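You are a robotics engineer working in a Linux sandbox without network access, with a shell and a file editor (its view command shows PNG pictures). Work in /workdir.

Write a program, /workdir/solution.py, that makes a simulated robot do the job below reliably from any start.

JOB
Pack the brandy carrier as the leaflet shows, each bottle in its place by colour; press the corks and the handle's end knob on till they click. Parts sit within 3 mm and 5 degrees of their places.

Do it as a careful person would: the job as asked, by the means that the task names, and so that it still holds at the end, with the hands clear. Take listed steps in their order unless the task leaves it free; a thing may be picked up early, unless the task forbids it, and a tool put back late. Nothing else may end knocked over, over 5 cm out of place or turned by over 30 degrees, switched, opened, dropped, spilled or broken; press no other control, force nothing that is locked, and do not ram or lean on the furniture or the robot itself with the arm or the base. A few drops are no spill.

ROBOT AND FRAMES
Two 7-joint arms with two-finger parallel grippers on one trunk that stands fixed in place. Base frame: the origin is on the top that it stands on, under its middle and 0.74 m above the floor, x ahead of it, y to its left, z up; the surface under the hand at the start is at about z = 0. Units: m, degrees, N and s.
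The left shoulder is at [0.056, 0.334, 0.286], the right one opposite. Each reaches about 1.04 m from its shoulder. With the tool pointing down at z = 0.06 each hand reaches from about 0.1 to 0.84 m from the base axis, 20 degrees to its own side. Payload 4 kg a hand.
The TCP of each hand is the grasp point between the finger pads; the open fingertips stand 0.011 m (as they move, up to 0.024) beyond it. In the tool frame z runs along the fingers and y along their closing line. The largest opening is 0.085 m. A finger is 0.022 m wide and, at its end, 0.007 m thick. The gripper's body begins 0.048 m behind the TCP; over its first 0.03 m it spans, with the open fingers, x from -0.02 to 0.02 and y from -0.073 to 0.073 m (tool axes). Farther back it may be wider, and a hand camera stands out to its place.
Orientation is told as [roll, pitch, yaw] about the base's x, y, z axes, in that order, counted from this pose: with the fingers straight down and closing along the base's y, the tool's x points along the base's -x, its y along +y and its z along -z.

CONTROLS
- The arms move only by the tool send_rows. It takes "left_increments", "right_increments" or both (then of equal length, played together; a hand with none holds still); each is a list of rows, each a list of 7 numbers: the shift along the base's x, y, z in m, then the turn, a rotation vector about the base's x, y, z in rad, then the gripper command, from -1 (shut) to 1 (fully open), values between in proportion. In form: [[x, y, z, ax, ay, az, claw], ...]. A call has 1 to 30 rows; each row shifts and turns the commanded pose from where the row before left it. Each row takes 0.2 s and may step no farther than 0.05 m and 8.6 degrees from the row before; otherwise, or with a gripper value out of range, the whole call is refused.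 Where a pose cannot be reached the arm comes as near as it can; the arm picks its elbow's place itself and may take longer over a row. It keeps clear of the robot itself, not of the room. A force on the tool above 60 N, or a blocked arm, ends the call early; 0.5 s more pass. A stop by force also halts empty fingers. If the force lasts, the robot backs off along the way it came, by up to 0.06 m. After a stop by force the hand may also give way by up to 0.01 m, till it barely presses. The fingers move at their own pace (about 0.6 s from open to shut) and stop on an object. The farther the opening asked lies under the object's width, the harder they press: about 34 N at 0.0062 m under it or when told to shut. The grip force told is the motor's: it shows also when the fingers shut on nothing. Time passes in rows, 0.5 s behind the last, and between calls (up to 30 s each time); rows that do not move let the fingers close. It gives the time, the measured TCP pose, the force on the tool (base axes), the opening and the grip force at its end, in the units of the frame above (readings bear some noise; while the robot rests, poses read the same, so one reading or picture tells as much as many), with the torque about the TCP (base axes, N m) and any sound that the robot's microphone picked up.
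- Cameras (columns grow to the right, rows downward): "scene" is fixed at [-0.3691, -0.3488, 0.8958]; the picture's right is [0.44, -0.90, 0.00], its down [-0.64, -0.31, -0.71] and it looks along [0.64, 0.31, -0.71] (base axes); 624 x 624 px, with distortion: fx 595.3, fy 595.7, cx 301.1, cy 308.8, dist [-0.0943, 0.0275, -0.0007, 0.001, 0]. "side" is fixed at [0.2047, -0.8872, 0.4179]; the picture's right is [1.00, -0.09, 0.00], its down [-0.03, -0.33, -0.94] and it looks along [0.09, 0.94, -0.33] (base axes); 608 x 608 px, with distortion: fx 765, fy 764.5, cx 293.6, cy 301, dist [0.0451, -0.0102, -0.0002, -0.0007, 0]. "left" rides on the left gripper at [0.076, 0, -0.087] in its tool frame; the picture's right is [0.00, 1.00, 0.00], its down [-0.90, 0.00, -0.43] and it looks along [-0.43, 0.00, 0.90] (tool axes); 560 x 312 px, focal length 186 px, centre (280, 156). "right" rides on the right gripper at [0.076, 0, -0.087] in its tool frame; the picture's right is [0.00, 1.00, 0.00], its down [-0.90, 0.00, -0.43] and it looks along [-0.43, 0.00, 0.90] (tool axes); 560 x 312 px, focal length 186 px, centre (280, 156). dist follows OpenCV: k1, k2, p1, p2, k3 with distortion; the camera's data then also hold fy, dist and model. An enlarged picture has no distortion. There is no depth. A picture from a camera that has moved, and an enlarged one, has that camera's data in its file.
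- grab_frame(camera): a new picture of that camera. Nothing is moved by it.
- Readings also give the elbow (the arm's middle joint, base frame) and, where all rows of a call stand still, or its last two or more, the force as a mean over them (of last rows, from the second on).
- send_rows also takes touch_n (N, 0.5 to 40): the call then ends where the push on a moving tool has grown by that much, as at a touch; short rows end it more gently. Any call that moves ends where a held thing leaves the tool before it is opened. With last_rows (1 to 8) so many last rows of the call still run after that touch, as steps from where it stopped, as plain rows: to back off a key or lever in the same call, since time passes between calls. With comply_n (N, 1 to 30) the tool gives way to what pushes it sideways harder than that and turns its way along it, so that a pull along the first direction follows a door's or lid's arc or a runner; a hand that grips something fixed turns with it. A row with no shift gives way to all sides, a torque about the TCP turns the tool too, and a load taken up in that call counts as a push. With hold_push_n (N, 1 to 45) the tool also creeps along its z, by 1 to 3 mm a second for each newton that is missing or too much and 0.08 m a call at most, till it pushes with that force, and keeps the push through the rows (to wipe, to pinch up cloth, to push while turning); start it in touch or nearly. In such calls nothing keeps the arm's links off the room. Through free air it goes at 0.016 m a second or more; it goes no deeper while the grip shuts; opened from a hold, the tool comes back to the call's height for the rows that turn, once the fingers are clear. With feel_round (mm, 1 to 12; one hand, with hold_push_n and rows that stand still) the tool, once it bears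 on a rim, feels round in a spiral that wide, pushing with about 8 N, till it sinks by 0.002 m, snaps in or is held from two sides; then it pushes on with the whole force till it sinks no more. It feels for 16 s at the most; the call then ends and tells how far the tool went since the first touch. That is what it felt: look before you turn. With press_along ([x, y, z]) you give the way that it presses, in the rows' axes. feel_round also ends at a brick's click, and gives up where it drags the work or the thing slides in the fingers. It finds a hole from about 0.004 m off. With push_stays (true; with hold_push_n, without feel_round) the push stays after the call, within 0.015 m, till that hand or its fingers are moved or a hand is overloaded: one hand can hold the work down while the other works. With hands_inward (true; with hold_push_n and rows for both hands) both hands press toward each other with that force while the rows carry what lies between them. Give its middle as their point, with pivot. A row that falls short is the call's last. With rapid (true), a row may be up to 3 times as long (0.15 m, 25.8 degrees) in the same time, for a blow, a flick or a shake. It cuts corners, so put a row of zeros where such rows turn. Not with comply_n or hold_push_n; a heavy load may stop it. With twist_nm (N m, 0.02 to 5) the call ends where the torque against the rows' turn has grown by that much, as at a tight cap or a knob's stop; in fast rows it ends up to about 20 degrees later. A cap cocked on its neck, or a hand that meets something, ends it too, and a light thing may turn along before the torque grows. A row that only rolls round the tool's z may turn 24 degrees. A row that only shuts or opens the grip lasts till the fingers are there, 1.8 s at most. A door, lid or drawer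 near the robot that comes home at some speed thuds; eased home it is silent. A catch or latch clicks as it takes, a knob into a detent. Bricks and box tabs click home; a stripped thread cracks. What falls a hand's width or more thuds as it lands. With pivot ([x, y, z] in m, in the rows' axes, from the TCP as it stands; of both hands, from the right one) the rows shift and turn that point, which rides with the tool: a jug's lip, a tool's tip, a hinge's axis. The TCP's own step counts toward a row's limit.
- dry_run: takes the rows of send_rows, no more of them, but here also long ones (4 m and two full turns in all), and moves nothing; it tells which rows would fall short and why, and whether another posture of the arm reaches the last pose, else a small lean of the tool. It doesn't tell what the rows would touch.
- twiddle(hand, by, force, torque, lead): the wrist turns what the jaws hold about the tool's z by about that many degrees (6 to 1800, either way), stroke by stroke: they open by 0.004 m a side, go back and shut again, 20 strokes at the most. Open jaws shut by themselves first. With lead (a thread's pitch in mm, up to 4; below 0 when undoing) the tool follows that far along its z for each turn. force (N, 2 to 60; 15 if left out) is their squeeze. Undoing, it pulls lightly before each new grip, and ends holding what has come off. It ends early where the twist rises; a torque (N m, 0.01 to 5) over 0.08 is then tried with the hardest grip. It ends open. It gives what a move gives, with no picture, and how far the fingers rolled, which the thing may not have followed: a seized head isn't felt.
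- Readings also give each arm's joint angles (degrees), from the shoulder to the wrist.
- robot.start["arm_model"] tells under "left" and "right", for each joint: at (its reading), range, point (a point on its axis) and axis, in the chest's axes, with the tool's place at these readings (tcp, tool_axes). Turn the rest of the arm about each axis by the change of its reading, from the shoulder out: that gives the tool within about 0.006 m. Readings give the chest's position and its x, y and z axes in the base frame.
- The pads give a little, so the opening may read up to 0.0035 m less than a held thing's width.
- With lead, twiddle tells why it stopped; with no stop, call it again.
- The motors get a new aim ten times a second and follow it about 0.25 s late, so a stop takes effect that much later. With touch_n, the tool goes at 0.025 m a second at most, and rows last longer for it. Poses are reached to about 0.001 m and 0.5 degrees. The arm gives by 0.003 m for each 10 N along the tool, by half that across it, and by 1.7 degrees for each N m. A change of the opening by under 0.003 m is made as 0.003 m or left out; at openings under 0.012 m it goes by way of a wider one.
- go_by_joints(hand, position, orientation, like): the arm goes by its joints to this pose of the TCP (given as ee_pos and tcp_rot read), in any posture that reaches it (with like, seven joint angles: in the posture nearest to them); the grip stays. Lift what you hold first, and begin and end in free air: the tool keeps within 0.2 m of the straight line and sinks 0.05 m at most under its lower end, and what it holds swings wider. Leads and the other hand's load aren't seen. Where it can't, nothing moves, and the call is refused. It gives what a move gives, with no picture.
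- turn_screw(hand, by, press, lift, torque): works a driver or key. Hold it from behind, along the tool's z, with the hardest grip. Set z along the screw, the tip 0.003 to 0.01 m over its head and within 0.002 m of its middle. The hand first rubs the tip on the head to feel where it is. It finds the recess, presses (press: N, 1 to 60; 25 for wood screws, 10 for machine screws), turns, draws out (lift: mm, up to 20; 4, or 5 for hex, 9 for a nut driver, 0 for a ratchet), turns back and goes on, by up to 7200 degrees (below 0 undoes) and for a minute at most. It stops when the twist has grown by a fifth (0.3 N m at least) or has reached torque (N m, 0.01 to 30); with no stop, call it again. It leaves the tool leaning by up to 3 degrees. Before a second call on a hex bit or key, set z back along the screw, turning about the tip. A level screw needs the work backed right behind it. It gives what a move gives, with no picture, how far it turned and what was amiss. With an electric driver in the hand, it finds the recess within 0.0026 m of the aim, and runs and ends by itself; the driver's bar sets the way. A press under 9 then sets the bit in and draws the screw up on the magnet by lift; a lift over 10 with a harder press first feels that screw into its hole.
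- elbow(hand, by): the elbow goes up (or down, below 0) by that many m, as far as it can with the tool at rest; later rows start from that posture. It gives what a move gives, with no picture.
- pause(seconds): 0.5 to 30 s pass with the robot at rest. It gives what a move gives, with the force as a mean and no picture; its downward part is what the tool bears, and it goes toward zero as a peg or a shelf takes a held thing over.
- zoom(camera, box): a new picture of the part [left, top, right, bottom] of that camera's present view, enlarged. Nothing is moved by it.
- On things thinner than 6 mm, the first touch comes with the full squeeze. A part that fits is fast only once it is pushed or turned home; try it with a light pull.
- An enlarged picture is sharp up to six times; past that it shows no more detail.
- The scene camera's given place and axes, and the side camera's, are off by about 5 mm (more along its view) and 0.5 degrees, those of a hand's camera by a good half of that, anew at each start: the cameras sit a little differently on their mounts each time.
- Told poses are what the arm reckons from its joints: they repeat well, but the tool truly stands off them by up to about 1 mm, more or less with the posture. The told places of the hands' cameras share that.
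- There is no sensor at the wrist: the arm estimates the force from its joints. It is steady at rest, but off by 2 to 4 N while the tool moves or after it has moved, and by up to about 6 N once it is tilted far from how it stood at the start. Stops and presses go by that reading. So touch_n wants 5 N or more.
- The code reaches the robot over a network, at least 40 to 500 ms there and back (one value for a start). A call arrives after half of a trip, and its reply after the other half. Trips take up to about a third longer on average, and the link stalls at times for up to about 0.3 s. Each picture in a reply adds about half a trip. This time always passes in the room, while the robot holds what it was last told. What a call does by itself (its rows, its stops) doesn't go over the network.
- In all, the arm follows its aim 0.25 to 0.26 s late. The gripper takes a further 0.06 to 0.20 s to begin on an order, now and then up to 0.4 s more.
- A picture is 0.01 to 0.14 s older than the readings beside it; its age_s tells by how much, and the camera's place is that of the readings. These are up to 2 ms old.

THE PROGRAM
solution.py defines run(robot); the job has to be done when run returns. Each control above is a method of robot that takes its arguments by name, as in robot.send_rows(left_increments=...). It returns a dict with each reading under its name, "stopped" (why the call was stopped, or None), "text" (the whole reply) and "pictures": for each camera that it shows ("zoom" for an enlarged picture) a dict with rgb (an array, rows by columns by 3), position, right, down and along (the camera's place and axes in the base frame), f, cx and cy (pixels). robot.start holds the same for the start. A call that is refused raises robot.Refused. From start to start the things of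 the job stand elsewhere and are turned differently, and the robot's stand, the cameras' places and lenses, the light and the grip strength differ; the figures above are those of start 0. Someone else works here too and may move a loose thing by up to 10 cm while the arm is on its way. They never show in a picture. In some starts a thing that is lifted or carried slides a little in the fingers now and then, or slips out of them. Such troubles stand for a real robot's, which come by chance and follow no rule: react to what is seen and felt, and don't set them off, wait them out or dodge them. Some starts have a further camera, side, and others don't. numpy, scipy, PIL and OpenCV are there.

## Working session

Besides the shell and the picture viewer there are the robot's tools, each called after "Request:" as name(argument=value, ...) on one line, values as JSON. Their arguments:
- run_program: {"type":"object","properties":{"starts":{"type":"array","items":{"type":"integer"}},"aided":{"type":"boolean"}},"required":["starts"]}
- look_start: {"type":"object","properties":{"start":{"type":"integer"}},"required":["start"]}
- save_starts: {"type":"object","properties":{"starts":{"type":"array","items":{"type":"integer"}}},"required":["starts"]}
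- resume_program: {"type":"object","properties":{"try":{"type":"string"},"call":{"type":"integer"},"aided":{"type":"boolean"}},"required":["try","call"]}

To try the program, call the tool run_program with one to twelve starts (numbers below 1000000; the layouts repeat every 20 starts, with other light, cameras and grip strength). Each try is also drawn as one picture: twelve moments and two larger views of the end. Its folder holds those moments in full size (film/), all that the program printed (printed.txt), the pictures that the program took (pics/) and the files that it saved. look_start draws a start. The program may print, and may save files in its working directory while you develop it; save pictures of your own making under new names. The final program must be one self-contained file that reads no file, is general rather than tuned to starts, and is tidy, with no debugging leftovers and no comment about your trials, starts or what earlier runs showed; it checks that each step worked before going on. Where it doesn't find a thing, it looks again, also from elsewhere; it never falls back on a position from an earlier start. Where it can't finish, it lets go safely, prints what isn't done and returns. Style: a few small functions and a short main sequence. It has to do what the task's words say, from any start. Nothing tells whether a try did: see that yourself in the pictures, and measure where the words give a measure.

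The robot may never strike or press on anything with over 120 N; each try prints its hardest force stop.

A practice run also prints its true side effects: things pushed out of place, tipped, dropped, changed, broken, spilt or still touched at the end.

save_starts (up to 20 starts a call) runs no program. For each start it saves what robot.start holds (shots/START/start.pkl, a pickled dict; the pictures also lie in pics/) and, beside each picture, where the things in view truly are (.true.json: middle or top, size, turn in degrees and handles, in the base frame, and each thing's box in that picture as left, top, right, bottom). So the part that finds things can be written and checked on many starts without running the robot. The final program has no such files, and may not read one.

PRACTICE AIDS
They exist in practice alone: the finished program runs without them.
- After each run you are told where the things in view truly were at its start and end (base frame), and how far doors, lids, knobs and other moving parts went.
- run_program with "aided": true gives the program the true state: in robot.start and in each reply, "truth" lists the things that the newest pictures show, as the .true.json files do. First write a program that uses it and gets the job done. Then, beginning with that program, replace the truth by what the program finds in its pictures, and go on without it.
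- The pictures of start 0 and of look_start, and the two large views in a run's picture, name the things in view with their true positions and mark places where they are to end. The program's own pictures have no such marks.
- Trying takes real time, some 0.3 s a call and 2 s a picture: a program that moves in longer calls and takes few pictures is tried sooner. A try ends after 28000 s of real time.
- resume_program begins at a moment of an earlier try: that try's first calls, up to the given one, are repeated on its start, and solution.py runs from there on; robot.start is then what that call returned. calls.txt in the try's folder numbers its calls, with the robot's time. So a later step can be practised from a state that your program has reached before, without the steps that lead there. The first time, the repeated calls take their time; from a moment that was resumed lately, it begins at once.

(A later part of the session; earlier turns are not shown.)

```bash
cd /workdir; cat src/p1_geometry.py src/p2_models.py src/p3_vision.py
```

```text
"""Packs the brandy carrier: divider cards, bottles, corks, handle rod and end knob.

Lengths are in mm and angles in degrees; a pose is a 4 x 4 matrix. Things are found by their
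colours in views from above, and placed exactly by fitting their outlines to enlarged pictures.
"""
import functools
import itertools

import cv2
import numpy as np
from scipy.optimize import least_squares
from scipy.spatial.transform import Rotation


class Trouble(Exception):
    """A step did not go as planned."""


# ---------------------------------------------------------------- poses


def shift(x=0.0, y=0.0, z=0.0):
    pose = np.eye(4)
    pose[:3, 3] = x, y, z
    return pose


def turn(x=0.0, y=0.0, z=0.0):
    """The pose turned by this rotation vector."""
    pose = np.eye(4)
    pose[:3, :3] = cv2.Rodrigues(np.radians([x, y, z]).astype(float))[0]
    return pose


def nudge(six):
    """The pose for a shift and a rotation vector."""
    return shift(*six[:3]) @ turn(*six[3:])


def difference(start, end):
    """The shift and the rotation vector, in base axes, that lead from one pose to the other."""
    rotation = Rotation.from_matrix(end[:3, :3] @ start[:3, :3].T)
    return np.r_[end[:3, 3] - start[:3, 3], rotation.as_rotvec(degrees=True)]


def apply(pose, points):
    return np.asarray(points) @ pose[:3, :3].T + pose[:3, 3]


def inverse(pose):
    return np.linalg.inv(pose)


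def length(vectors):
    return np.linalg.norm(vectors, axis=-1)


def unit(vectors):
    return vectors / (length(vectors)[..., None] + 1e-9)


def bearing(vector):
    return np.degrees(np.arctan2(vector[1], vector[0]))


def wrap(angle):
    return (angle + 180) % 360 - 180


def pointing(heading, tilt=0.0):
    """The tool pointing down, its camera toward heading; with tilt the fingers lead that way."""
    return turn(z=heading) @ turn(x=180) @ turn(y=tilt)


# ---------------------------------------------------------------- shapes


def span(x, y, z):
    """A box, as its lowest and highest corner, from its ranges; a single r stands for -r..r."""
    return np.array([(-r, r) if np.isscalar(r) else sorted(r) for r in (x, y, z)], float).T


def grid(*axes):
    return np.array(list(itertools.product(*axes)), float)


def ring(radius, z, count=32):
    angles = np.linspace(0, 2 * np.pi, count + 1)
    return np.c_[radius * np.cos(angles), radius * np.sin(angles), np.full(count + 1, z)]


def rectangle(x, y, z):
    (x0, y0, _), (x1, y1, _) = span(x, y, 0)
    return np.array([[x0, y0, z], [x1, y0, z], [x1, y1, z], [x0, y1, z], [x0, y0, z]])


def frame(x, y, z):
    """The edges of a box."""
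    low, high = (rectangle(x, y, level) for level in z)
    return [low, high, *np.stack([low[:4], high[:4]], axis=1)]


class Shape:
    """A solid of boxes and of a profile [(radius, z), ...] turned about z.
    Its edges (polylines) and its colours ({colour: points}) show a camera where it is."""

    def __init__(self, boxes=(), profile=(), edges=(), colours=None):
        self.boxes, self.edges, self.colours = list(boxes), list(edges), colours
        self.cones = [(low, high) for low, high in zip(profile, profile[1:]) if high[1] > low[1]]
        corners = np.concatenate(self.boxes + [span(r, r, (z, z)) for r, z in profile])
        self.bounds = np.array([corners.min(axis=0), corners.max(axis=0)])

    def distance(self, points):
        """Roughly how far the points lie outside the solid (inside: below 0)."""
        gaps = [np.maximum(low - points, points - high) for low, high in self.boxes]
        radius, z = length(points[:, :2]), points[:, 2]
        for (r0, z0), (r1, z1) in self.cones:
            gaps.append(np.c_[radius - np.interp(z, (z0, z1), (r0, r1)), np.maximum(z0 - z, z - z1)])
        return np.min([length(np.maximum(gap, 0)) + np.minimum(gap.max(axis=1), 0) for gap in gaps], axis=0)

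    def skin(self, spacing):
        """Points all over the surface."""
        points = []
        for low, high in self.boxes:
            block = grid(*(np.linspace(a, b, int((b - a) / spacing) + 2) for a, b in zip(low, high)))
            points.append(block[((block == low) | (block == high)).any(axis=1)])
        for low, high in self.cones:
            for radius, z in np.linspace(low, high, int((high[1] - low[1]) / spacing) + 2):
                points.append(ring(radius, z, int(2 * np.pi * radius / spacing) + 4))
        return np.concatenate(points)

    def outline(self, eye):
        """Points on the edges and on the contours seen from eye, and the lines' directions there."""
        lines = list(self.edges)
        for (r0, z0), (r1, z1) in self.cones:
            cosine = (r0 + (r1 - r0) * (eye[2] - z0) / (z1 - z0)) / length(eye[:2])
            for side in (-1, 1) if abs(cosine) < 1 else ():
                spin = turn(z=bearing(eye) + side * np.degrees(np.arccos(cosine)))
                lines.append(apply(spin, [[r0, 0, z0], [r1, 0, z1]]))
        spacing = np.clip(length(self.bounds[1] - self.bounds[0]) / 60, 0.8, 3)
        pieces = [np.linspace(a, b, int(length(b - a) / spacing) + 2)
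                  for line in lines for a, b in zip(line, line[1:])]
        starts, ends = np.concatenate([p[:-1] for p in pieces]), np.concatenate([p[1:] for p in pieces])
        return (starts + ends) / 2, unit(ends - starts)


class Thing:
    """A shape that stands somewhere."""

    def __init__(self, shape, pose):
        self.shape, self.pose = shape, pose

    def distance(self, points, most):
        """How far the points lie from the thing, told up to `most`."""
        local = apply(inverse(self.pose), points)
        near = ((local > self.shape.bounds[0] - most) & (local < self.shape.bounds[1] + most)).all(axis=-1)
        gaps = np.full(near.shape, float(most))
        if near.any():
            gaps[near] = np.minimum(self.shape.distance(local[near]), most)
        return gaps


# ---------------------------------------------------------------- the parts, the room and the hand

FLOOR, RIM, POST_TOP, HOLE = 8, 58, 169, 152    # heights in the carrier; its plum logo faces -y
SIDES = (-1, 1)

CARRIER = Shape(
    boxes=[span(74, 49.4, (0, FLOOR)), span(66, 1.5, (0, RIM))]
    + [span(74, (43.5 * s, 49.4 * s), (0, RIM)) for s in SIDES]
    + [span((66 * s, 74 * s), 49.4, (0, RIM)) for s in SIDES]
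    + [span((66 * s, 74 * s), 14, (0, POST_TOP)) for s in SIDES],
    edges=frame(74, 49.4, (0, RIM)) + [rectangle(66, 43.5, RIM), rectangle(66, 1.5, RIM)]
    + [edge for s in SIDES for edge in frame((66 * s, 74 * s), 14, (RIM, POST_TOP))[1:]]
    + [apply(shift(z=HOLE) @ turn(y=90), ring(6.7, x, 20)) for x in (-74, -66, 66, 74)],
    colours={"wood": np.r_[grid((-66, -22, 22, 66), (-43, 0, 43), (8, 52)), grid((-70, 70), (0,), (90, 125, 160))]})
CARD = Shape(boxes=[span(43, 1.5, (0, 50))], edges=frame(43, 1.5, (0, 50)),
             colours={"wood": grid((-35, -20, 0, 20, 35), (0,), (25, 35, 45))})
BOTTLE = Shape(profile=[(20, 0), (20.2, 22), (20.2, 70), (20, 77), (18.5, 82), (10.7, 96.5), (10.6, 118)],
               edges=[ring(20.2, 22), ring(20.2, 70), ring(18.5, 82), ring(10.7, 112), ring(10.6, 118)],
               colours={"label": np.r_[ring(16, 30, 8), ring(16, 60, 8), ring(12, 85, 8), [[0, 0, 100]]]})
CORK = Shape(profile=[(4.5, 0), (6.8, 4), (7, 14.5), (11.85, 14.5), (11.85, 25)],
             edges=[ring(4.5, 0, 16), ring(11.85, 14.5), ring(11.85, 25)],
             colours={"brown": np.r_[ring(7, 19, 6), [[0, 0, 14], [0, 0, 24]]]})
KNOB = Shape(profile=[(10.85, 0), (10.85, 19), (8, 22)], edges=[ring(10.85, 0), ring(6.9, 0), ring(10.85, 19), ring(8, 22)],
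             colours={"brown": np.r_[ring(6, 5, 6), ring(6, 16, 6)]})
ROD = Shape(profile=[(8, 0), (11, 3), (11, 20), (6, 20), (6, 179), (4.4, 181)],
            edges=[ring(8, 0), ring(11, 3), ring(11, 20), ring(6, 179, 16), ring(4.4, 181, 16)],
            colours={"brown": ring(5, 10, 4), "wood": grid((0,), (0,), range(30, 180, 12))})

# The fixed rail that offers rod and knob, the stand of the cards and the plate beside them.
RACK = Shape(
    boxes=[span(19, (-85, 185), (0, 8)), span(19, (-58, -48), (0, 24)), span(19, (60, 70), (0, 24)),
           span(19, (155, 173), (0, 17)), span((-133, -30), (55, 145), (0, 20)),
           span((-257, -171), (42, 178), (0, 18))],
    colours={"dark": np.r_[grid((-14, 14), range(-70, 180, 30), (8,)), grid((-120, -45), (100,), (20,)),
                           grid((-250, -214, -178), (48, 85, 135, 172), (18,))],
             "wood": np.r_[grid((0,), range(-60, 90, 20), (26,)), grid((-110, -81, -52), (75, 125), (45,))]})
LEAFLET_LEAN = turn(y=30)
LEAFLET = Shape(boxes=[span((-6, 10), 215, (-5, 302)), span((0, 110), 180, (0, 200))],
                colours={"wood": np.r_[grid((0,), (-175, -150, -120, -92), (16, 44, 72)),
                                       grid((0,), (140, 2, -134), (112, 202)), [[0, 2, 30]]]})

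SHOULDER = np.array([60, 330, 286])
ROOM = [Thing(Shape(boxes=[span(2000, 2000, (-100, 0))]), shift()),
        Thing(Shape(boxes=[span((-145, 75), 34, (70, 120))], profile=[(52, 0), (52, 100), (24, 100), (24, 900)]), shift()),
        *(Thing(Shape(profile=[(50, 0), (50, 200), (75, 200), (75, 340)]), shift(60, 330 * s)) for s in SIDES)]

# The hand camera's nominal place in the tool frame, and edges of the open hand in its view.
CAMERA = shift(76.2, 0.1, -86.7) @ turn(y=-25.48) @ turn(z=90)
HAND_EDGES = np.array([
    [[-10.8, 42.5, -24.5], [-10.7, 42.5, 3.5]], [[-5, 42.5, 11.2], [5, 42.5, 11.2]],
    [[10.5, 45, 8.5], [10.5, 49.3, 8.5]], [[11, 44.5, -26], [11, 48.3, -26]],
    [[11.15, 49, -22], [11.15, 49, -2]], [[7.1, 55.85, -21], [7.15, 55.8, -11]],
    [[-20.5, 46.95, -25.95], [-19.7, 37.45, -37.15]], [[9.6, 8.2, -47.65], [9.6, 14.4, -47.65]],
    [[10, 6.65, -48.2], [10, 0.85, -49.8]], [[10.5, 15.3, -49.25], [10.5, 15.35, -51.5]]])
OPEN_HAND = Shape(boxes=[span(1, 1, 1)], edges=[*HAND_EDGES, *HAND_EDGES * [1, -1, 1]])
WRIST = Shape(boxes=[span(20, 38, (-80, -48)), span((66, 100), 16, (-118, -84)), span((30, 80), 8, (-135, -105)),
                     span((0, 82), 47, (-185, -140)), span((-62, -30), 25, (-138, -88))],
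              profile=[(48, -340), (48, -140), (42, -135), (40, -75)])


def fingertip(opening):
    """How far the fingertips stand beyond the TCP."""
    return min(np.sqrt(57.2 ** 2 - (opening / 2 - 4.9) ** 2) - 32, 24.5)


def fingers(opening):
    """The two fingers with their links, in the tool frame."""
    half, tip = opening / 2, fingertip(opening)
    sections = [(11, 0, 7, -38, 0), (7.5, 0, 13.5, -38, -17), (20, 1, 14, -60, -39), (14, 7, 31, -115, -42)]
    return Shape(boxes=[span(x, (s * (half + y0), s * (half + y1)), (tip + z0, tip + z1))
                        for x, y0, y1, z0, z1 in sections for s in SIDES])


@functools.lru_cache
def hand_points(opening):
    """Points all over the hand, with the room that each wants round it."""
    near, far = fingers(opening).skin(6), WRIST.skin(16)
    points = np.r_[near, far]
    return points, np.interp(-points[:, 2], (40, 50, 110, 200), (0, 2, 2, 8))


# ---------------------------------------------------------------- how each kind of part is handled

LYING = turn(x=-90)     # rod and knob lie with their axis along y
HALF_TURNS = [shift(), turn(z=180)]
ANY_TURN = [turn(z=angle) for angle in range(0, 360, 15)]


class Kind:
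    """width: of the part between the fingers; holds: (drawback, pose of the fingertips on the part);
    spins: turns that leave the part the same; stops: its poses, from its seat, where it is aimed on the way in,
    the first of them above the posts; force: what pushes it home; slack: how much wider the fingers come for it."""

    def __init__(self, shape, width, holds, spins, stops, force=8, slack=24):
        self.shape, self.width, self.spins, self.stops, self.force, self.slack = shape, width, spins, stops, force, slack
        self.holds = sorted(((cost, tips @ shift(z=-fingertip(width))) for cost, tips in holds), key=lambda h: h[0])


CLICK_FORCE = 36
KINDS = {
    "carrier": Kind(CARRIER, 8, [(0, shift(70 * s, 0, 142) @ pointing(90 * t)) for s in SIDES for t in SIDES],
                    [shift()], [shift(z=30)]),
    "card": Kind(CARD, 3, [(abs(x + 76 - 2.1 * tilt - 43) / 40, shift(x, 0, 40) @ pointing(0, tilt) @ shift(z=8))
                           for x, tilt in ((-25, 4), (-24, 8), (-22, 15), (-20, 25), (22, -15), (27, -25))],
                 HALF_TURNS, [shift(z=176), shift(z=56)]),
    "bottle": Kind(BOTTLE, 21.2, [(((tilt - 5) / 25) ** 2, shift(z=108) @ pointing(0, tilt) @ shift(z=10 - abs(tilt) / 8))
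                                  for tilt in range(-40, 41, 10)],
                   ANY_TURN, [shift(z=176), shift(z=58)]),
    "cork": Kind(CORK, 24, [(((tilt - 8) / 25) ** 2, shift(z=20) @ pointing(0, tilt) @ shift(z=7))
                            for tilt in range(-40, 41, 10)],
                 ANY_TURN, [shift(z=71), shift(z=20)], CLICK_FORCE),
    "rod": Kind(ROD, 22, [(abs(tilt + 30) / 20, inverse(LYING) @ shift(0, 8.5, -6) @ pointing(-90, tilt))
                          for tilt in (-30, -25, -20)],
                [shift()], [shift(0, -43, -171), shift(z=-171), shift(z=-31)], force=0),
    "knob": Kind(KNOB, 22, [(lean / 15, inverse(LYING) @ shift(0, 13.5, lean / 8 - 4.5) @ pointing(90 * s, -lean * s))
                            for s in SIDES for lean in (0, 8, 15)],
                 [shift()], [shift(0, -43, 22), shift(z=22)], CLICK_FORCE, slack=12)}


class Part(Thing):
    """A part of the job, with its seat on the part that takes it."""

    def __init__(self, name, base=None, seat=None):
        self.name, self.kind, self.base, self.seat = name, KINDS[name.split()[-1]], base, seat
        super().__init__(self.kind.shape, None)
        self.colours = {name.split()[0] if colour == "label" else colour: points
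                        for colour, points in self.shape.colours.items()}
        self.packed, self.home = False, None    # home: where it was last taken from

    def goal(self):
        return self.base.pose @ self.seat


def leaflet_steps(carrier):
    """The parts in the leaflet's order: cards, back row, front row, corks, rod, knob."""
    cells = zip(("red", "black", "blue", "purple", "yellow", "green"), grid((22.5, -22.5), (-45, 0, 45)))
    bottles = [Part(f"{colour} bottle", carrier, shift(x, y, FLOOR)) for colour, (y, x) in cells]
    return [*(Part("card", carrier, shift(22.5 * s, 0, FLOOR) @ turn(z=90)) for s in SIDES), *bottles,
            *(Part(f"{bottle.name}'s cork", bottle, shift(z=105.5)) for bottle in bottles),
            Part("rod", carrier, shift(94.5, 0, HOLE) @ turn(z=90) @ LYING),
            Part("knob", carrier, shift(-74, 0, HOLE) @ turn(z=90) @ LYING)]


# ---------------------------------------------------------------- fitting outlines to pictures


class View:
    """A picture with the pose of its camera and the hand that may hide part of it."""

    def __init__(self, picture, pose, hand=()):
        self.rgb, self.pose, self.hand = picture["rgb"], pose, list(hand)
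        self.focal, self.centre = picture["f"], np.array([picture["cx"], picture["cy"]]) - 0.5
        self.size = np.array(self.rgb.shape[1::-1])
        self.lab = cv2.cvtColor(self.rgb.astype(np.float32) / 255, cv2.COLOR_RGB2Lab)

    def pixels(self, points):
        local = apply(inverse(self.pose), points)
        return self.centre + self.focal * local[..., :2] / np.maximum(local[..., 2:], 1)

    def shows(self, points, things):
        """Which points lie in the picture, with none of the things in front of them."""
        pixels = self.pixels(points)
        shown = ((pixels > 2) & (pixels < self.size - 3)).all(axis=1)
        rays = points[:, None] + unit(self.pose[:3, 3] - points)[:, None] * np.arange(1.5, 200, 2)[:, None]
        rays = np.where(length(rays - self.pose[:3, 3])[..., None] > 45, rays, rays[:, :1])
        for thing in things:
            shown[shown] = (thing.distance(rays[shown], 0) > -0.2).all(axis=1)
        return shown


def sample(image, pixels):
    return cv2.remap(image, pixels.astype(np.float32), None, cv2.INTER_LINEAR)


class Trace:
    """The visible outline of a thing in one view, and the picture's edges near it."""

    def __init__(self, view, thing, others):
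        points, directions = thing.shape.outline(apply(inverse(thing.pose), view.pose[:3, 3]))
        shown = view.shows(apply(thing.pose, points), [thing, *others, *view.hand])
        self.view, self.points, self.directions = view, points[shown], directions[shown]
        depth = length(apply(thing.pose, self.points) - view.pose[:3, 3])
        self.scale = np.median(depth) / view.focal if shown.any() else 1    # mm a pixel

    def project(self, pose):
        return self.view.pixels(apply(pose, self.points))

    def normals(self, pose):
        along = self.view.pixels(apply(pose, self.points + 0.1 * self.directions)) - self.project(pose)
        return unit(along[:, ::-1] * [1, -1])

    def match(self, pose_for, amounts, changes, blur):
        """How well the outline lies on edges after each of these small changes of the amounts."""
        pixels, normals = self.project(pose_for(amounts)), self.normals(pose_for(amounts)).astype(np.float32)
        slopes = np.array([self.project(pose_for(amounts + step)) - pixels for step in 0.1 * np.eye(6)]) / 0.1
        sigma = max(blur / self.scale, 1)
        image = cv2.GaussianBlur(self.view.lab, (0, 0), sigma)
        down, right = (2.5 * sigma * part for part in np.gradient(image, axis=(0, 1)))
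        tensor = np.dstack([(right * right).sum(2), 2 * (right * down).sum(2), (down * down).sum(2)])
        found = sample(tensor, pixels + np.tensordot(changes, slopes, 1))
        across = np.einsum("kni,ni->kn", found, normals[:, [0, 0, 1]] * normals[:, [0, 1, 1]])
        contrast = np.sqrt(np.maximum(across, 0))
        return (contrast / (contrast + 20)).sum(axis=1)

    def latch(self, pose, window):
        """Notes the sharpest edge within `window` of each point."""
        pixels, self.across = self.project(pose), self.normals(pose)
        reach = int(window / self.scale) + 2
        steps = np.arange(-reach - 1, reach + 2)
        strips = sample(cv2.GaussianBlur(self.view.lab, (0, 0), 0.9),
                        pixels[:, None] + self.across[:, None] * steps[:, None])
        contrast = length(strips[:, 2:] - strips[:, :-2])
        before, peak, after = contrast[:, :-2], contrast[:, 1:-1], contrast[:, 2:]
        rating = peak * ((peak >= before) & (peak > after)) * (1 - 0.6 * (steps[2:-2] / reach) ** 2)
        best = np.arange(len(pixels)), rating.argmax(axis=1)
        fraction = (before - after)[best] / np.minimum(2 * (before + after - 2 * peak)[best], -1e-6)
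        self.edges = pixels + self.across * (steps[2:-2][best[1]] + np.clip(fraction, -0.5, 0.5))[:, None]
        self.found = rating[best] > 2.5

    def misses(self, pose):
        """How far the points are from their edges, in mm."""
        return (((self.project(pose) - self.edges) * self.across).sum(axis=1) * self.scale)[self.found]


def fit(thing, views, play, pivot=None, others=(), tolerance=0.2):
    """The pose that lays the thing's outline on the views' edges, and the share of it that then does.
    It may have shifted along and turned about the pivot's axes (or its own) by the six amounts of play."""
    pivot = thing.pose if pivot is None else pivot
    local = inverse(pivot) @ thing.pose

    def pose_for(amounts):
        return pivot @ nudge(amounts * play) @ local

    def trace(amounts):
        traces = [Trace(view, Thing(thing.shape, pose_for(amounts)), others) for view in views]
        return [trace for trace in traces if len(trace.points) > 8]

    random, amounts = np.random.default_rng(0), np.zeros(6)
    traces = trace(amounts)
    for share in (1, 0.4, 0.15) if traces else ():
        tries = share * random.uniform(-1, 1, (2500, 6)) * random.uniform(0.4, 1, (2500, 1)) * np.sign(play)
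        score = sum(trace.match(pose_for, amounts, tries, share * max(play[:3]) / 5) for trace in traces)
        amounts = amounts + tries[np.argmax(score * (1 - 0.02 * length(amounts + tries) ** 2))]
    traces = trace(amounts)
    if not traces:
        return thing.pose, 0
    count = sum(len(trace.points) for trace in traces)

    def residuals(values):
        misses = np.concatenate([trace.misses(pose_for(values)) for trace in traces]) / tolerance
        return np.r_[misses / (1 + misses ** 2) ** 0.35 * np.sqrt(80 / count), 2 * values]

    for window in (1.2, 0.8, 0.5):
        for trace in traces:
            trace.latch(pose_for(amounts), window)
        amounts = least_squares(residuals, amounts, max_nfev=8).x
    hits = sum((np.abs(t.misses(pose_for(amounts))) < 0.2 + 0.5 * t.scale).sum() for t in traces)
    return pose_for(amounts), hits / count
```

```bash
cd /workdir; kill -- -$(cat /tmp/bash_jobs.1000/2340645ad627/pid); cat src/p4_survey.py src/p5_arm.py src/p6_scene.py
```

```text
# ---------------------------------------------------------------- finding things by colour

CELL, CORNER, CELLS = 4, (-80, -600), (215, 335)    # the searched part of the table, as a raster


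def colour_masks(rgb):
    """Which pixels have which colour, with the table taken as white."""
    rgb = rgb.astype(np.float32)
    bright, spread = rgb.max(axis=2), np.ptp(rgb, axis=2)
    pale = (spread < 0.2 * bright) & (bright >= np.median(bright))
    white = np.median(rgb[pale], axis=0) if pale.any() else np.float32(190)
    hue, saturation, value = cv2.split(cv2.cvtColor(rgb / white, cv2.COLOR_RGB2HSV))

    def hues(low, high, least_saturation=0.33, least_value=0.1):
        return ((hue - low) % 360 < high - low) & (saturation > least_saturation) & (value > least_value)

    grey = (saturation < 0.35) | (np.abs(hue - 225) < 40)
    return {"red": hues(-20, 12), "brown": hues(14, 29.5), "wood": hues(28.5, 42), "yellow": hues(43, 60, 0.55, 0.4),
            "green": hues(90, 150), "blue": hues(200, 230, 0.55, 0.35), "purple": hues(250, 300),
            "dark": grey & (value < 0.58), "black": value < 0.25}


class Survey:
    """Views of the table from several sides, in which things are found one after the other."""

    def __init__(self, views):
        self.views, self.masks = views, [colour_masks(view.rgb) for view in views]
        self.open = [np.ones(view.rgb.shape[:2], np.float32) for view in views]
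        for view, pixels in zip(views, self.open):
            for thing in view.hand:
                self.paint_out(thing, view, pixels)

    @staticmethod
    def paint_out(thing, view, pixels):
        shape = thing.shape
        for piece in [Shape(boxes=[box]) for box in shape.boxes] + [Shape(profile=cone) for cone in shape.cones]:
            points = apply(thing.pose, piece.skin(15))
            points = points[apply(inverse(view.pose), points)[:, 2] > 20]
            if len(points):
                hull = cv2.convexHull(view.pixels(points).round().astype(np.int32))
                cv2.fillConvexPoly(pixels, hull, 0)
                cv2.polylines(pixels, [hull], True, 0, 2)

    def set_aside(self, thing):
        """Leaves the thing's pixels out of later searches."""
        for view, pixels in zip(self.views, self.open):
            self.paint_out(thing, view, pixels)

    def layer(self, colour, z):
        """For each cell at this height, about the share of the views that see the colour there."""
        sums = np.zeros((*CELLS[::-1], 2), np.float32)
        for view, masks, pixels in zip(self.views, self.masks, self.open):
            lens = np.array([[view.focal, 0, view.centre[0]], [0, view.focal, view.centre[1]], [0, 0, 1]])
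            plane = np.array([[CELL, 0, CORNER[0]], [0, CELL, CORNER[1]], [0, 0, z], [0, 0, 1]])
            sums += cv2.warpPerspective(np.dstack([masks[colour] * pixels, pixels]), lens @ inverse(view.pose)[:3] @ plane,
                                        CELLS, flags=cv2.INTER_LINEAR | cv2.WARP_INVERSE_MAP)
        return sums[..., 0] / (sums[..., 1] + 1)

    def find(self, colours, rests):
        """Where the coloured points fit best, in one of the rests and shifted over the table; and how well."""
        layers, best = {}, (None, -1)
        for rest in rests:
            total = []
            for colour, points in colours.items():
                for x, y, z in np.round(apply(rest, points) / CELL).astype(int):
                    if (colour, z) not in layers:
                        layers[colour, z] = np.pad(self.layer(colour, z * CELL), 100)
                    total.append(layers[colour, z][100 + y:100 + y + CELLS[1], 100 + x:100 + x + CELLS[0]])
            _, score, _, cell = cv2.minMaxLoc(cv2.GaussianBlur(sum(total) / len(total), (0, 0), 0.7))
            if score > best[1]:
                best = shift(*np.add(CORNER, CELL * np.array(cell))) @ rest, score
        return best


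# ---------------------------------------------------------------- the arms

UPPER_ARM, FOREARM, HAND = 420.8, 314.3, 309.7


class Arm:
    """One arm with its gripper and its hand camera."""

    def __init__(self, robot, side):
        self.robot, self.side, self.sign = robot, side, 1 if side == "left" else -1
        self.shoulder = SHOULDER * [1, self.sign, 1]
        self.rest = shift(260, 490 * self.sign, 380) @ pointing(40 * self.sign, 10)
        self.camera = CAMERA            # where the camera truly sits on the tool
        self.bias = np.zeros(3)         # the camera's reckoning of the TCP less the arm's
        self.lift = 0                   # what its reckoning of heights lacks
        self.claw, self.heard = 1, ""
        self.part, self.grasp = None, None    # the part in the fingers, and its pose in the tool frame
        self.note(robot.start)

    def note(self, reply):
        self.reply, self.opening = reply, 1000 * self.read("grip_width", reply)
        self.pose = shift(*1000 * self.read("ee_pos", reply) + self.bias)
        self.pose[:3, :3] = Rotation.from_euler("xyz", self.read("tcp_rot", reply), degrees=True).as_matrix()
        self.pose = self.pose @ turn(y=180)
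        self.load()

    def read(self, name, reply=None):
        return np.array((reply or self.reply)[f"{self.side}_{name}"])

    def hand(self):
        return [Thing(fingers(self.opening), self.pose), Thing(WRIST, self.pose)]

    def load(self):
        """The part in the fingers, placed where the hand now is."""
        if self.part is None:
            return []
        self.part.pose = self.pose @ self.grasp
        return [self.part]

    def posture(self, pose):
        """The elbow's place and the wrist's three angles, with the elbow straight above; None out of reach."""
        wrist = apply(pose, [0, 0, -HAND])
        ray = wrist - self.shoulder
        reach = length(ray)
        if not 270 < reach < 715:
            return None
        rise = np.arcsin(ray[2] / reach) + np.arccos((UPPER_ARM ** 2 + reach ** 2 - FOREARM ** 2) / (2 * UPPER_ARM * reach))
        facing = turn(z=bearing(ray))
        elbow = self.shoulder + apply(facing, [UPPER_ARM * np.cos(rise), 0, UPPER_ARM * np.sin(rise)])
        forearm, side, x, z = unit(wrist - elbow), facing[:3, 1], pose[:3, 0], pose[:3, 2]
        hinge = unit(np.cross(forearm, z))
        angles = np.degrees([np.arctan2(np.cross(side, hinge) @ forearm, side @ hinge), np.arccos(forearm @ z),
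                             np.arctan2(x @ hinge, x @ np.cross(z, hinge))])
        return (elbow, angles) if abs(angles[0]) < 90 and 15 < angles[1] < 111 and abs(angles[2]) < 160 else None

    def strain(self, pose):
        """How awkward the pose is for the arm; infinite out of reach."""
        posture = self.posture(pose)
        if posture is None:
            return np.inf
        reach = length(apply(pose, [0, 0, -HAND]) - self.shoulder)
        across = min(self.sign * pose[1, 3], 0)
        return np.sum(((posture[1] - [0, 65, 0]) / [65, 55, 130]) ** 4) + ((reach - 480) / 230) ** 6 + (across / 200) ** 2

    def polar(self, pose):
        """The wrist's bearing and range from the shoulder, the TCP's height, and the tool's heading and tilt."""
        ray = apply(pose, [0, 0, -HAND]) - self.shoulder
        heading, tilt = bearing(pose[:2, 1]) + 90, bearing([-pose[2, 2], pose[2, 0]])
        return np.array([bearing(ray), length(ray[:2]), pose[2, 3], wrap(heading - bearing(ray)), tilt])

    def arc(self, start, end, height, detour=None):
        """Level poses at this height that swing round the shoulder from above start to above end;
        with a detour, at that range."""
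        corners = np.linspace(self.polar(start), self.polar(end), 4)
        if detour:
            corners[1:3, 0], corners[1:3, 1] = corners[::3, 0], detour
        steps = [np.linspace(a, b, int(np.max(np.abs(b - a) / [3, 25, np.inf, 7, 6])) + 2)[1:]
                 for a, b in zip(corners, corners[1:])]
        poses = [shift(*self.shoulder) @ turn(z=angle) @ shift(reach) @ pointing(heading, tilt) @ shift(z=HAND)
                 for angle, reach, _, heading, tilt in np.concatenate([corners[:1], *steps])]
        return [shift(z=height - pose[2, 3]) @ pose for pose in poses]

    def follow(self, poses, step=35, against=None, **options):
        """Moves through the poses in straight rows of `step` at most, and the arm `against` the opposite way.
        Tells why it stopped early, if it did."""
        changes, self.heard = [], ""
        for start, end in zip([self.pose, *poses], poses):
            change = difference(start, end)
            count = int(max(length(change[:3]) / step, length(change[3:]) / 8)) + 1
            changes += [np.r_[change[:3] / 1000, np.radians(change[3:])] / count] * count
        movers = [(self, 1)] + [(against, -1)] * bool(against)
        for first in range(0, len(changes), 30):
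            reply = self.robot.send_rows(**options, **{
                f"{arm.side}_increments": [[*sign * change, arm.claw] for change in changes[first:first + 30]]
                for arm, sign in movers})
            for arm, _ in movers:
                arm.note(reply)
            self.heard += reply["text"].partition("heard:")[2]
            if reply["stopped"] or "out of reach" in reply["text"]:
                return reply["stopped"] or "out of reach"
        return None

    def move(self, poses, **options):
        reason = self.follow(poses, **options)
        if reason:
            raise Trouble(f"the {self.side} hand stopped on its way: {reason}")

    def grip(self, opening):
        self.claw = min(opening / 42.5 - 1, 1)
        self.follow([self.pose])

    def grips(self, part):
        return abs(self.opening + 1 - part.kind.width) < 2.5

    def raise_elbow(self):
        """Brings the elbow back up if it has wandered to the side."""
        posture = self.posture(self.pose)
        if posture is None or length(posture[0] - 1000 * self.read("elbow")) > 90:
            self.note(self.robot.elbow(hand=self.side, by=0.2))

    def unwind(self):
        """Goes to the rest pose by the joints, so that the elbow stands straight above again."""
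        angles = Rotation.from_matrix((self.rest @ turn(y=180))[:3, :3]).as_euler("xyz", degrees=True)
        self.note(self.robot.go_by_joints(hand=self.side, position=list(self.rest[:3, 3] / 1000),
                                          orientation=list(angles), like=[-40, -15, 0, 110, 0, 75, 0]))

    def view(self, box=None):
        """A new picture from the hand camera, or of a part of its view, enlarged."""
        if box is None:
            picture = self.robot.grab_frame(camera=self.side)["pictures"][self.side]
        else:
            picture = self.robot.zoom(camera=self.side, box=[int(edge) for edge in box])["pictures"]["zoom"]
        told = shift(*1000 * np.array(picture["position"]) + [0, 0, self.lift])
        told[:3, :3] = Rotation.from_matrix(np.c_[picture["right"], picture["down"], picture["along"]]).as_matrix()
        self.pose = told @ inverse(CAMERA)
        self.bias = self.pose[:3, 3] - 1000 * self.read("ee_pos")
        self.load()
        return View(picture, self.pose @ self.camera, self.hand())

    def look_at(self, thing):
        """A picture enlarged to the thing."""
        local = apply(inverse(self.pose @ self.camera) @ thing.pose, thing.shape.skin(20))
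        pixels = np.clip(186.2 * local[:, :2] / np.maximum(local[:, 2:], 1), [-280, -156], [280, 156])
        low, high, full = pixels.min(axis=0) - 14, pixels.max(axis=0) + 14, np.array([280, 156])
        half = full * np.clip(np.max((high - low) / 2 / full), 1 / 6, 1)
        middle = full + np.clip((low + high) / 2, half - full, full - half)
        return self.view(np.r_[middle - half, middle + half])

    def calibrate(self, views):
        """Finds where the camera sits on the tool, from pictures of the open fingers."""
        views = [View(dict(rgb=v.rgb, f=v.focal, cx=v.centre[0] + 0.5, cy=v.centre[1] + 0.5), shift()) for v in views]
        tool = inverse(CAMERA)
        for play in (10, 3):
            tool, share = fit(Thing(OPEN_HAND, tool), views, [play] * 3 + [1.2] * 3, tolerance=0.04)
        self.camera = inverse(tool)
        return share


# ---------------------------------------------------------------- what stands where

LOGO = grid(range(-14, 15, 4), (-49.6,), range(16, 41, 4))
YAWS = [turn(z=angle) for angle in range(0, 180, 4)]


class Scene:
    """What is known to stand where."""

    def __init__(self):
        self.fixed, self.carrier = list(ROOM), Part("carrier")
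        self.parts = leaflet_steps(self.carrier)

    def things(self, *but):
        return [thing for thing in (*self.fixed, self.carrier, *self.parts) if thing.pose is not None and thing not in but]

    def loose(self, *shapes):
        return [part for part in self.parts if not part.packed and part.shape in shapes]

    def place(self, part, pose):
        """Notes the part's pose, and with it that of all that is packed on it."""
        part.pose = pose
        for other in self.parts:
            if other.packed and other.base is part:
                self.place(other, other.goal())

    def refit(self, part, views, play, pivot=None, least=0.4):
        """Corrects the part's pose from these views, if they show it there."""
        pose, share = fit(part, views, play, pivot, self.things(part, ROOM[0]))
        if share >= least:
            self.place(part, pose)
        return share >= least

    def take_stock(self, views):
        """Finds all that is not yet packed in views from above."""
        survey, first = Survey(views), self.carrier.pose is None

        def find(name, shape, colours, rests, least):
            pose, score = survey.find(colours, rests)
            if score < least:
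                raise Trouble(f"the {name} is not to be seen")
            survey.set_aside(Thing(shape, pose))
            return pose

        for thing in self.fixed[1:]:
            survey.set_aside(thing)
        if first:
            rack = find("rack", RACK, RACK.colours, [shift()], 0.4)
            offered = shift(-81, 72, 4), shift(-81, 122, 4), shift(0, -93.5, 26) @ LYING, shift(0, 152, 23.5) @ LYING
            for part, place in zip(self.loose(CARD, ROD, KNOB), offered):
                part.pose = rack @ place
        for part in self.loose(CARD, ROD, KNOB):
            survey.set_aside(part)
        pose = find("carrier", CARRIER, CARRIER.colours, YAWS, 0.35)
        self.place(self.carrier, pose if first or pose[:3, 0] @ self.carrier.pose[:3, 0] > 0 else pose @ turn(z=180))
        self.refit(self.carrier, views, (8, 8, 0, 0, 0, 8), least=0.2)
        for part in self.parts:
            if part.packed:
                survey.set_aside(part)
        if first:
            leans = [turn(z=angle) @ LEAFLET_LEAN for angle in range(-60, 91, 4)]
            self.fixed += [Thing(RACK, rack @ shift(y=-3)),
                           Thing(LEAFLET, find("leaflet", LEAFLET, LEAFLET.colours, leans, 0.15))]
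        for part in self.loose(BOTTLE, CORK):
            part.pose = find(part.name, part.shape, part.colours, [shift()], 0.2)

    def face_logo(self, view):
        """Turns the carrier's frame so that -y is the side with the logo, if the view tells which that is."""
        masks = colour_masks(view.rgb)
        for near, far in itertools.permutations(HALF_TURNS):
            points = apply(self.carrier.pose @ near, LOGO)
            if view.shows(points, self.things() + view.hand).mean() > 0.8:
                purple, wood = (sample(masks[colour].astype(np.float32), view.pixels(points)[None]).mean()
                                for colour in ("purple", "wood"))
                if purple > 0.2 or wood > 0.85:
                    self.carrier.pose = self.carrier.pose @ (near if purple > 0.2 else far)
                    return True
        return False


# ---------------------------------------------------------------- planning grips and ways


def raised(pose, *heights):
    return [shift(z=height) @ pose for height in heights]


def room(cloud, poses, things, most):
    """How much room the cloud of points has from each of the things at these poses, told up to `most`."""
    points = np.concatenate([apply(pose, cloud[0]) for pose in poses])
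    margins = np.tile(cloud[1], len(poses))
    return np.array([min((thing.distance(points, most + 5) - margins).min(), most) for thing in things])


def easiest(arm, choices, opening, things, bound=np.inf):
    """Of lists of poses, each left upward from its last, the one with the least strain and crowding,
    and that cost; if it is under the bound."""
    best, cloud = (None, np.inf), hand_points(opening)
    for strain, poses in sorted(((max(map(arm.strain, poses)), poses) for poses in choices), key=lambda c: c[0]):
        if strain >= min(bound, best[1]):
            break
        gaps = room(cloud, poses + raised(poses[-1], 15, 35, 65, 110), things, 12)
        cost = strain + 3 * np.sum((1 - gaps / 12) ** 2)
        if gaps.min() > 0.5 and cost < min(bound, best[1]):
            best = poses, cost
    return best


def route(arm, start, end, things, part=None, grasp=None):
    """Poses that lead the hand and its load up, across and down, at the lowest height that clears the things."""
    points, margins = hand_points(round(arm.opening if part is None else part.kind.width))
    if part is not None:
        points = np.r_[points, apply(grasp, part.shape.skin(10))]
    cloud = points, np.r_[margins, np.zeros(len(points) - len(margins))]
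    least = max(min(start[2, 3], end[2, 3]), 210 if part is None else min(end[2, 3], 310))
    for height, detour in itertools.product(np.arange(least, 460, 20), (None, 300, 420, 540)):
        poses = arm.arc(start, end, height, detour)
        if all(map(arm.posture, poses)) and room(cloud, poses, things, 15).min() >= 14:
            return [poses[0], *poses, poses[-1], end]
    return None
```

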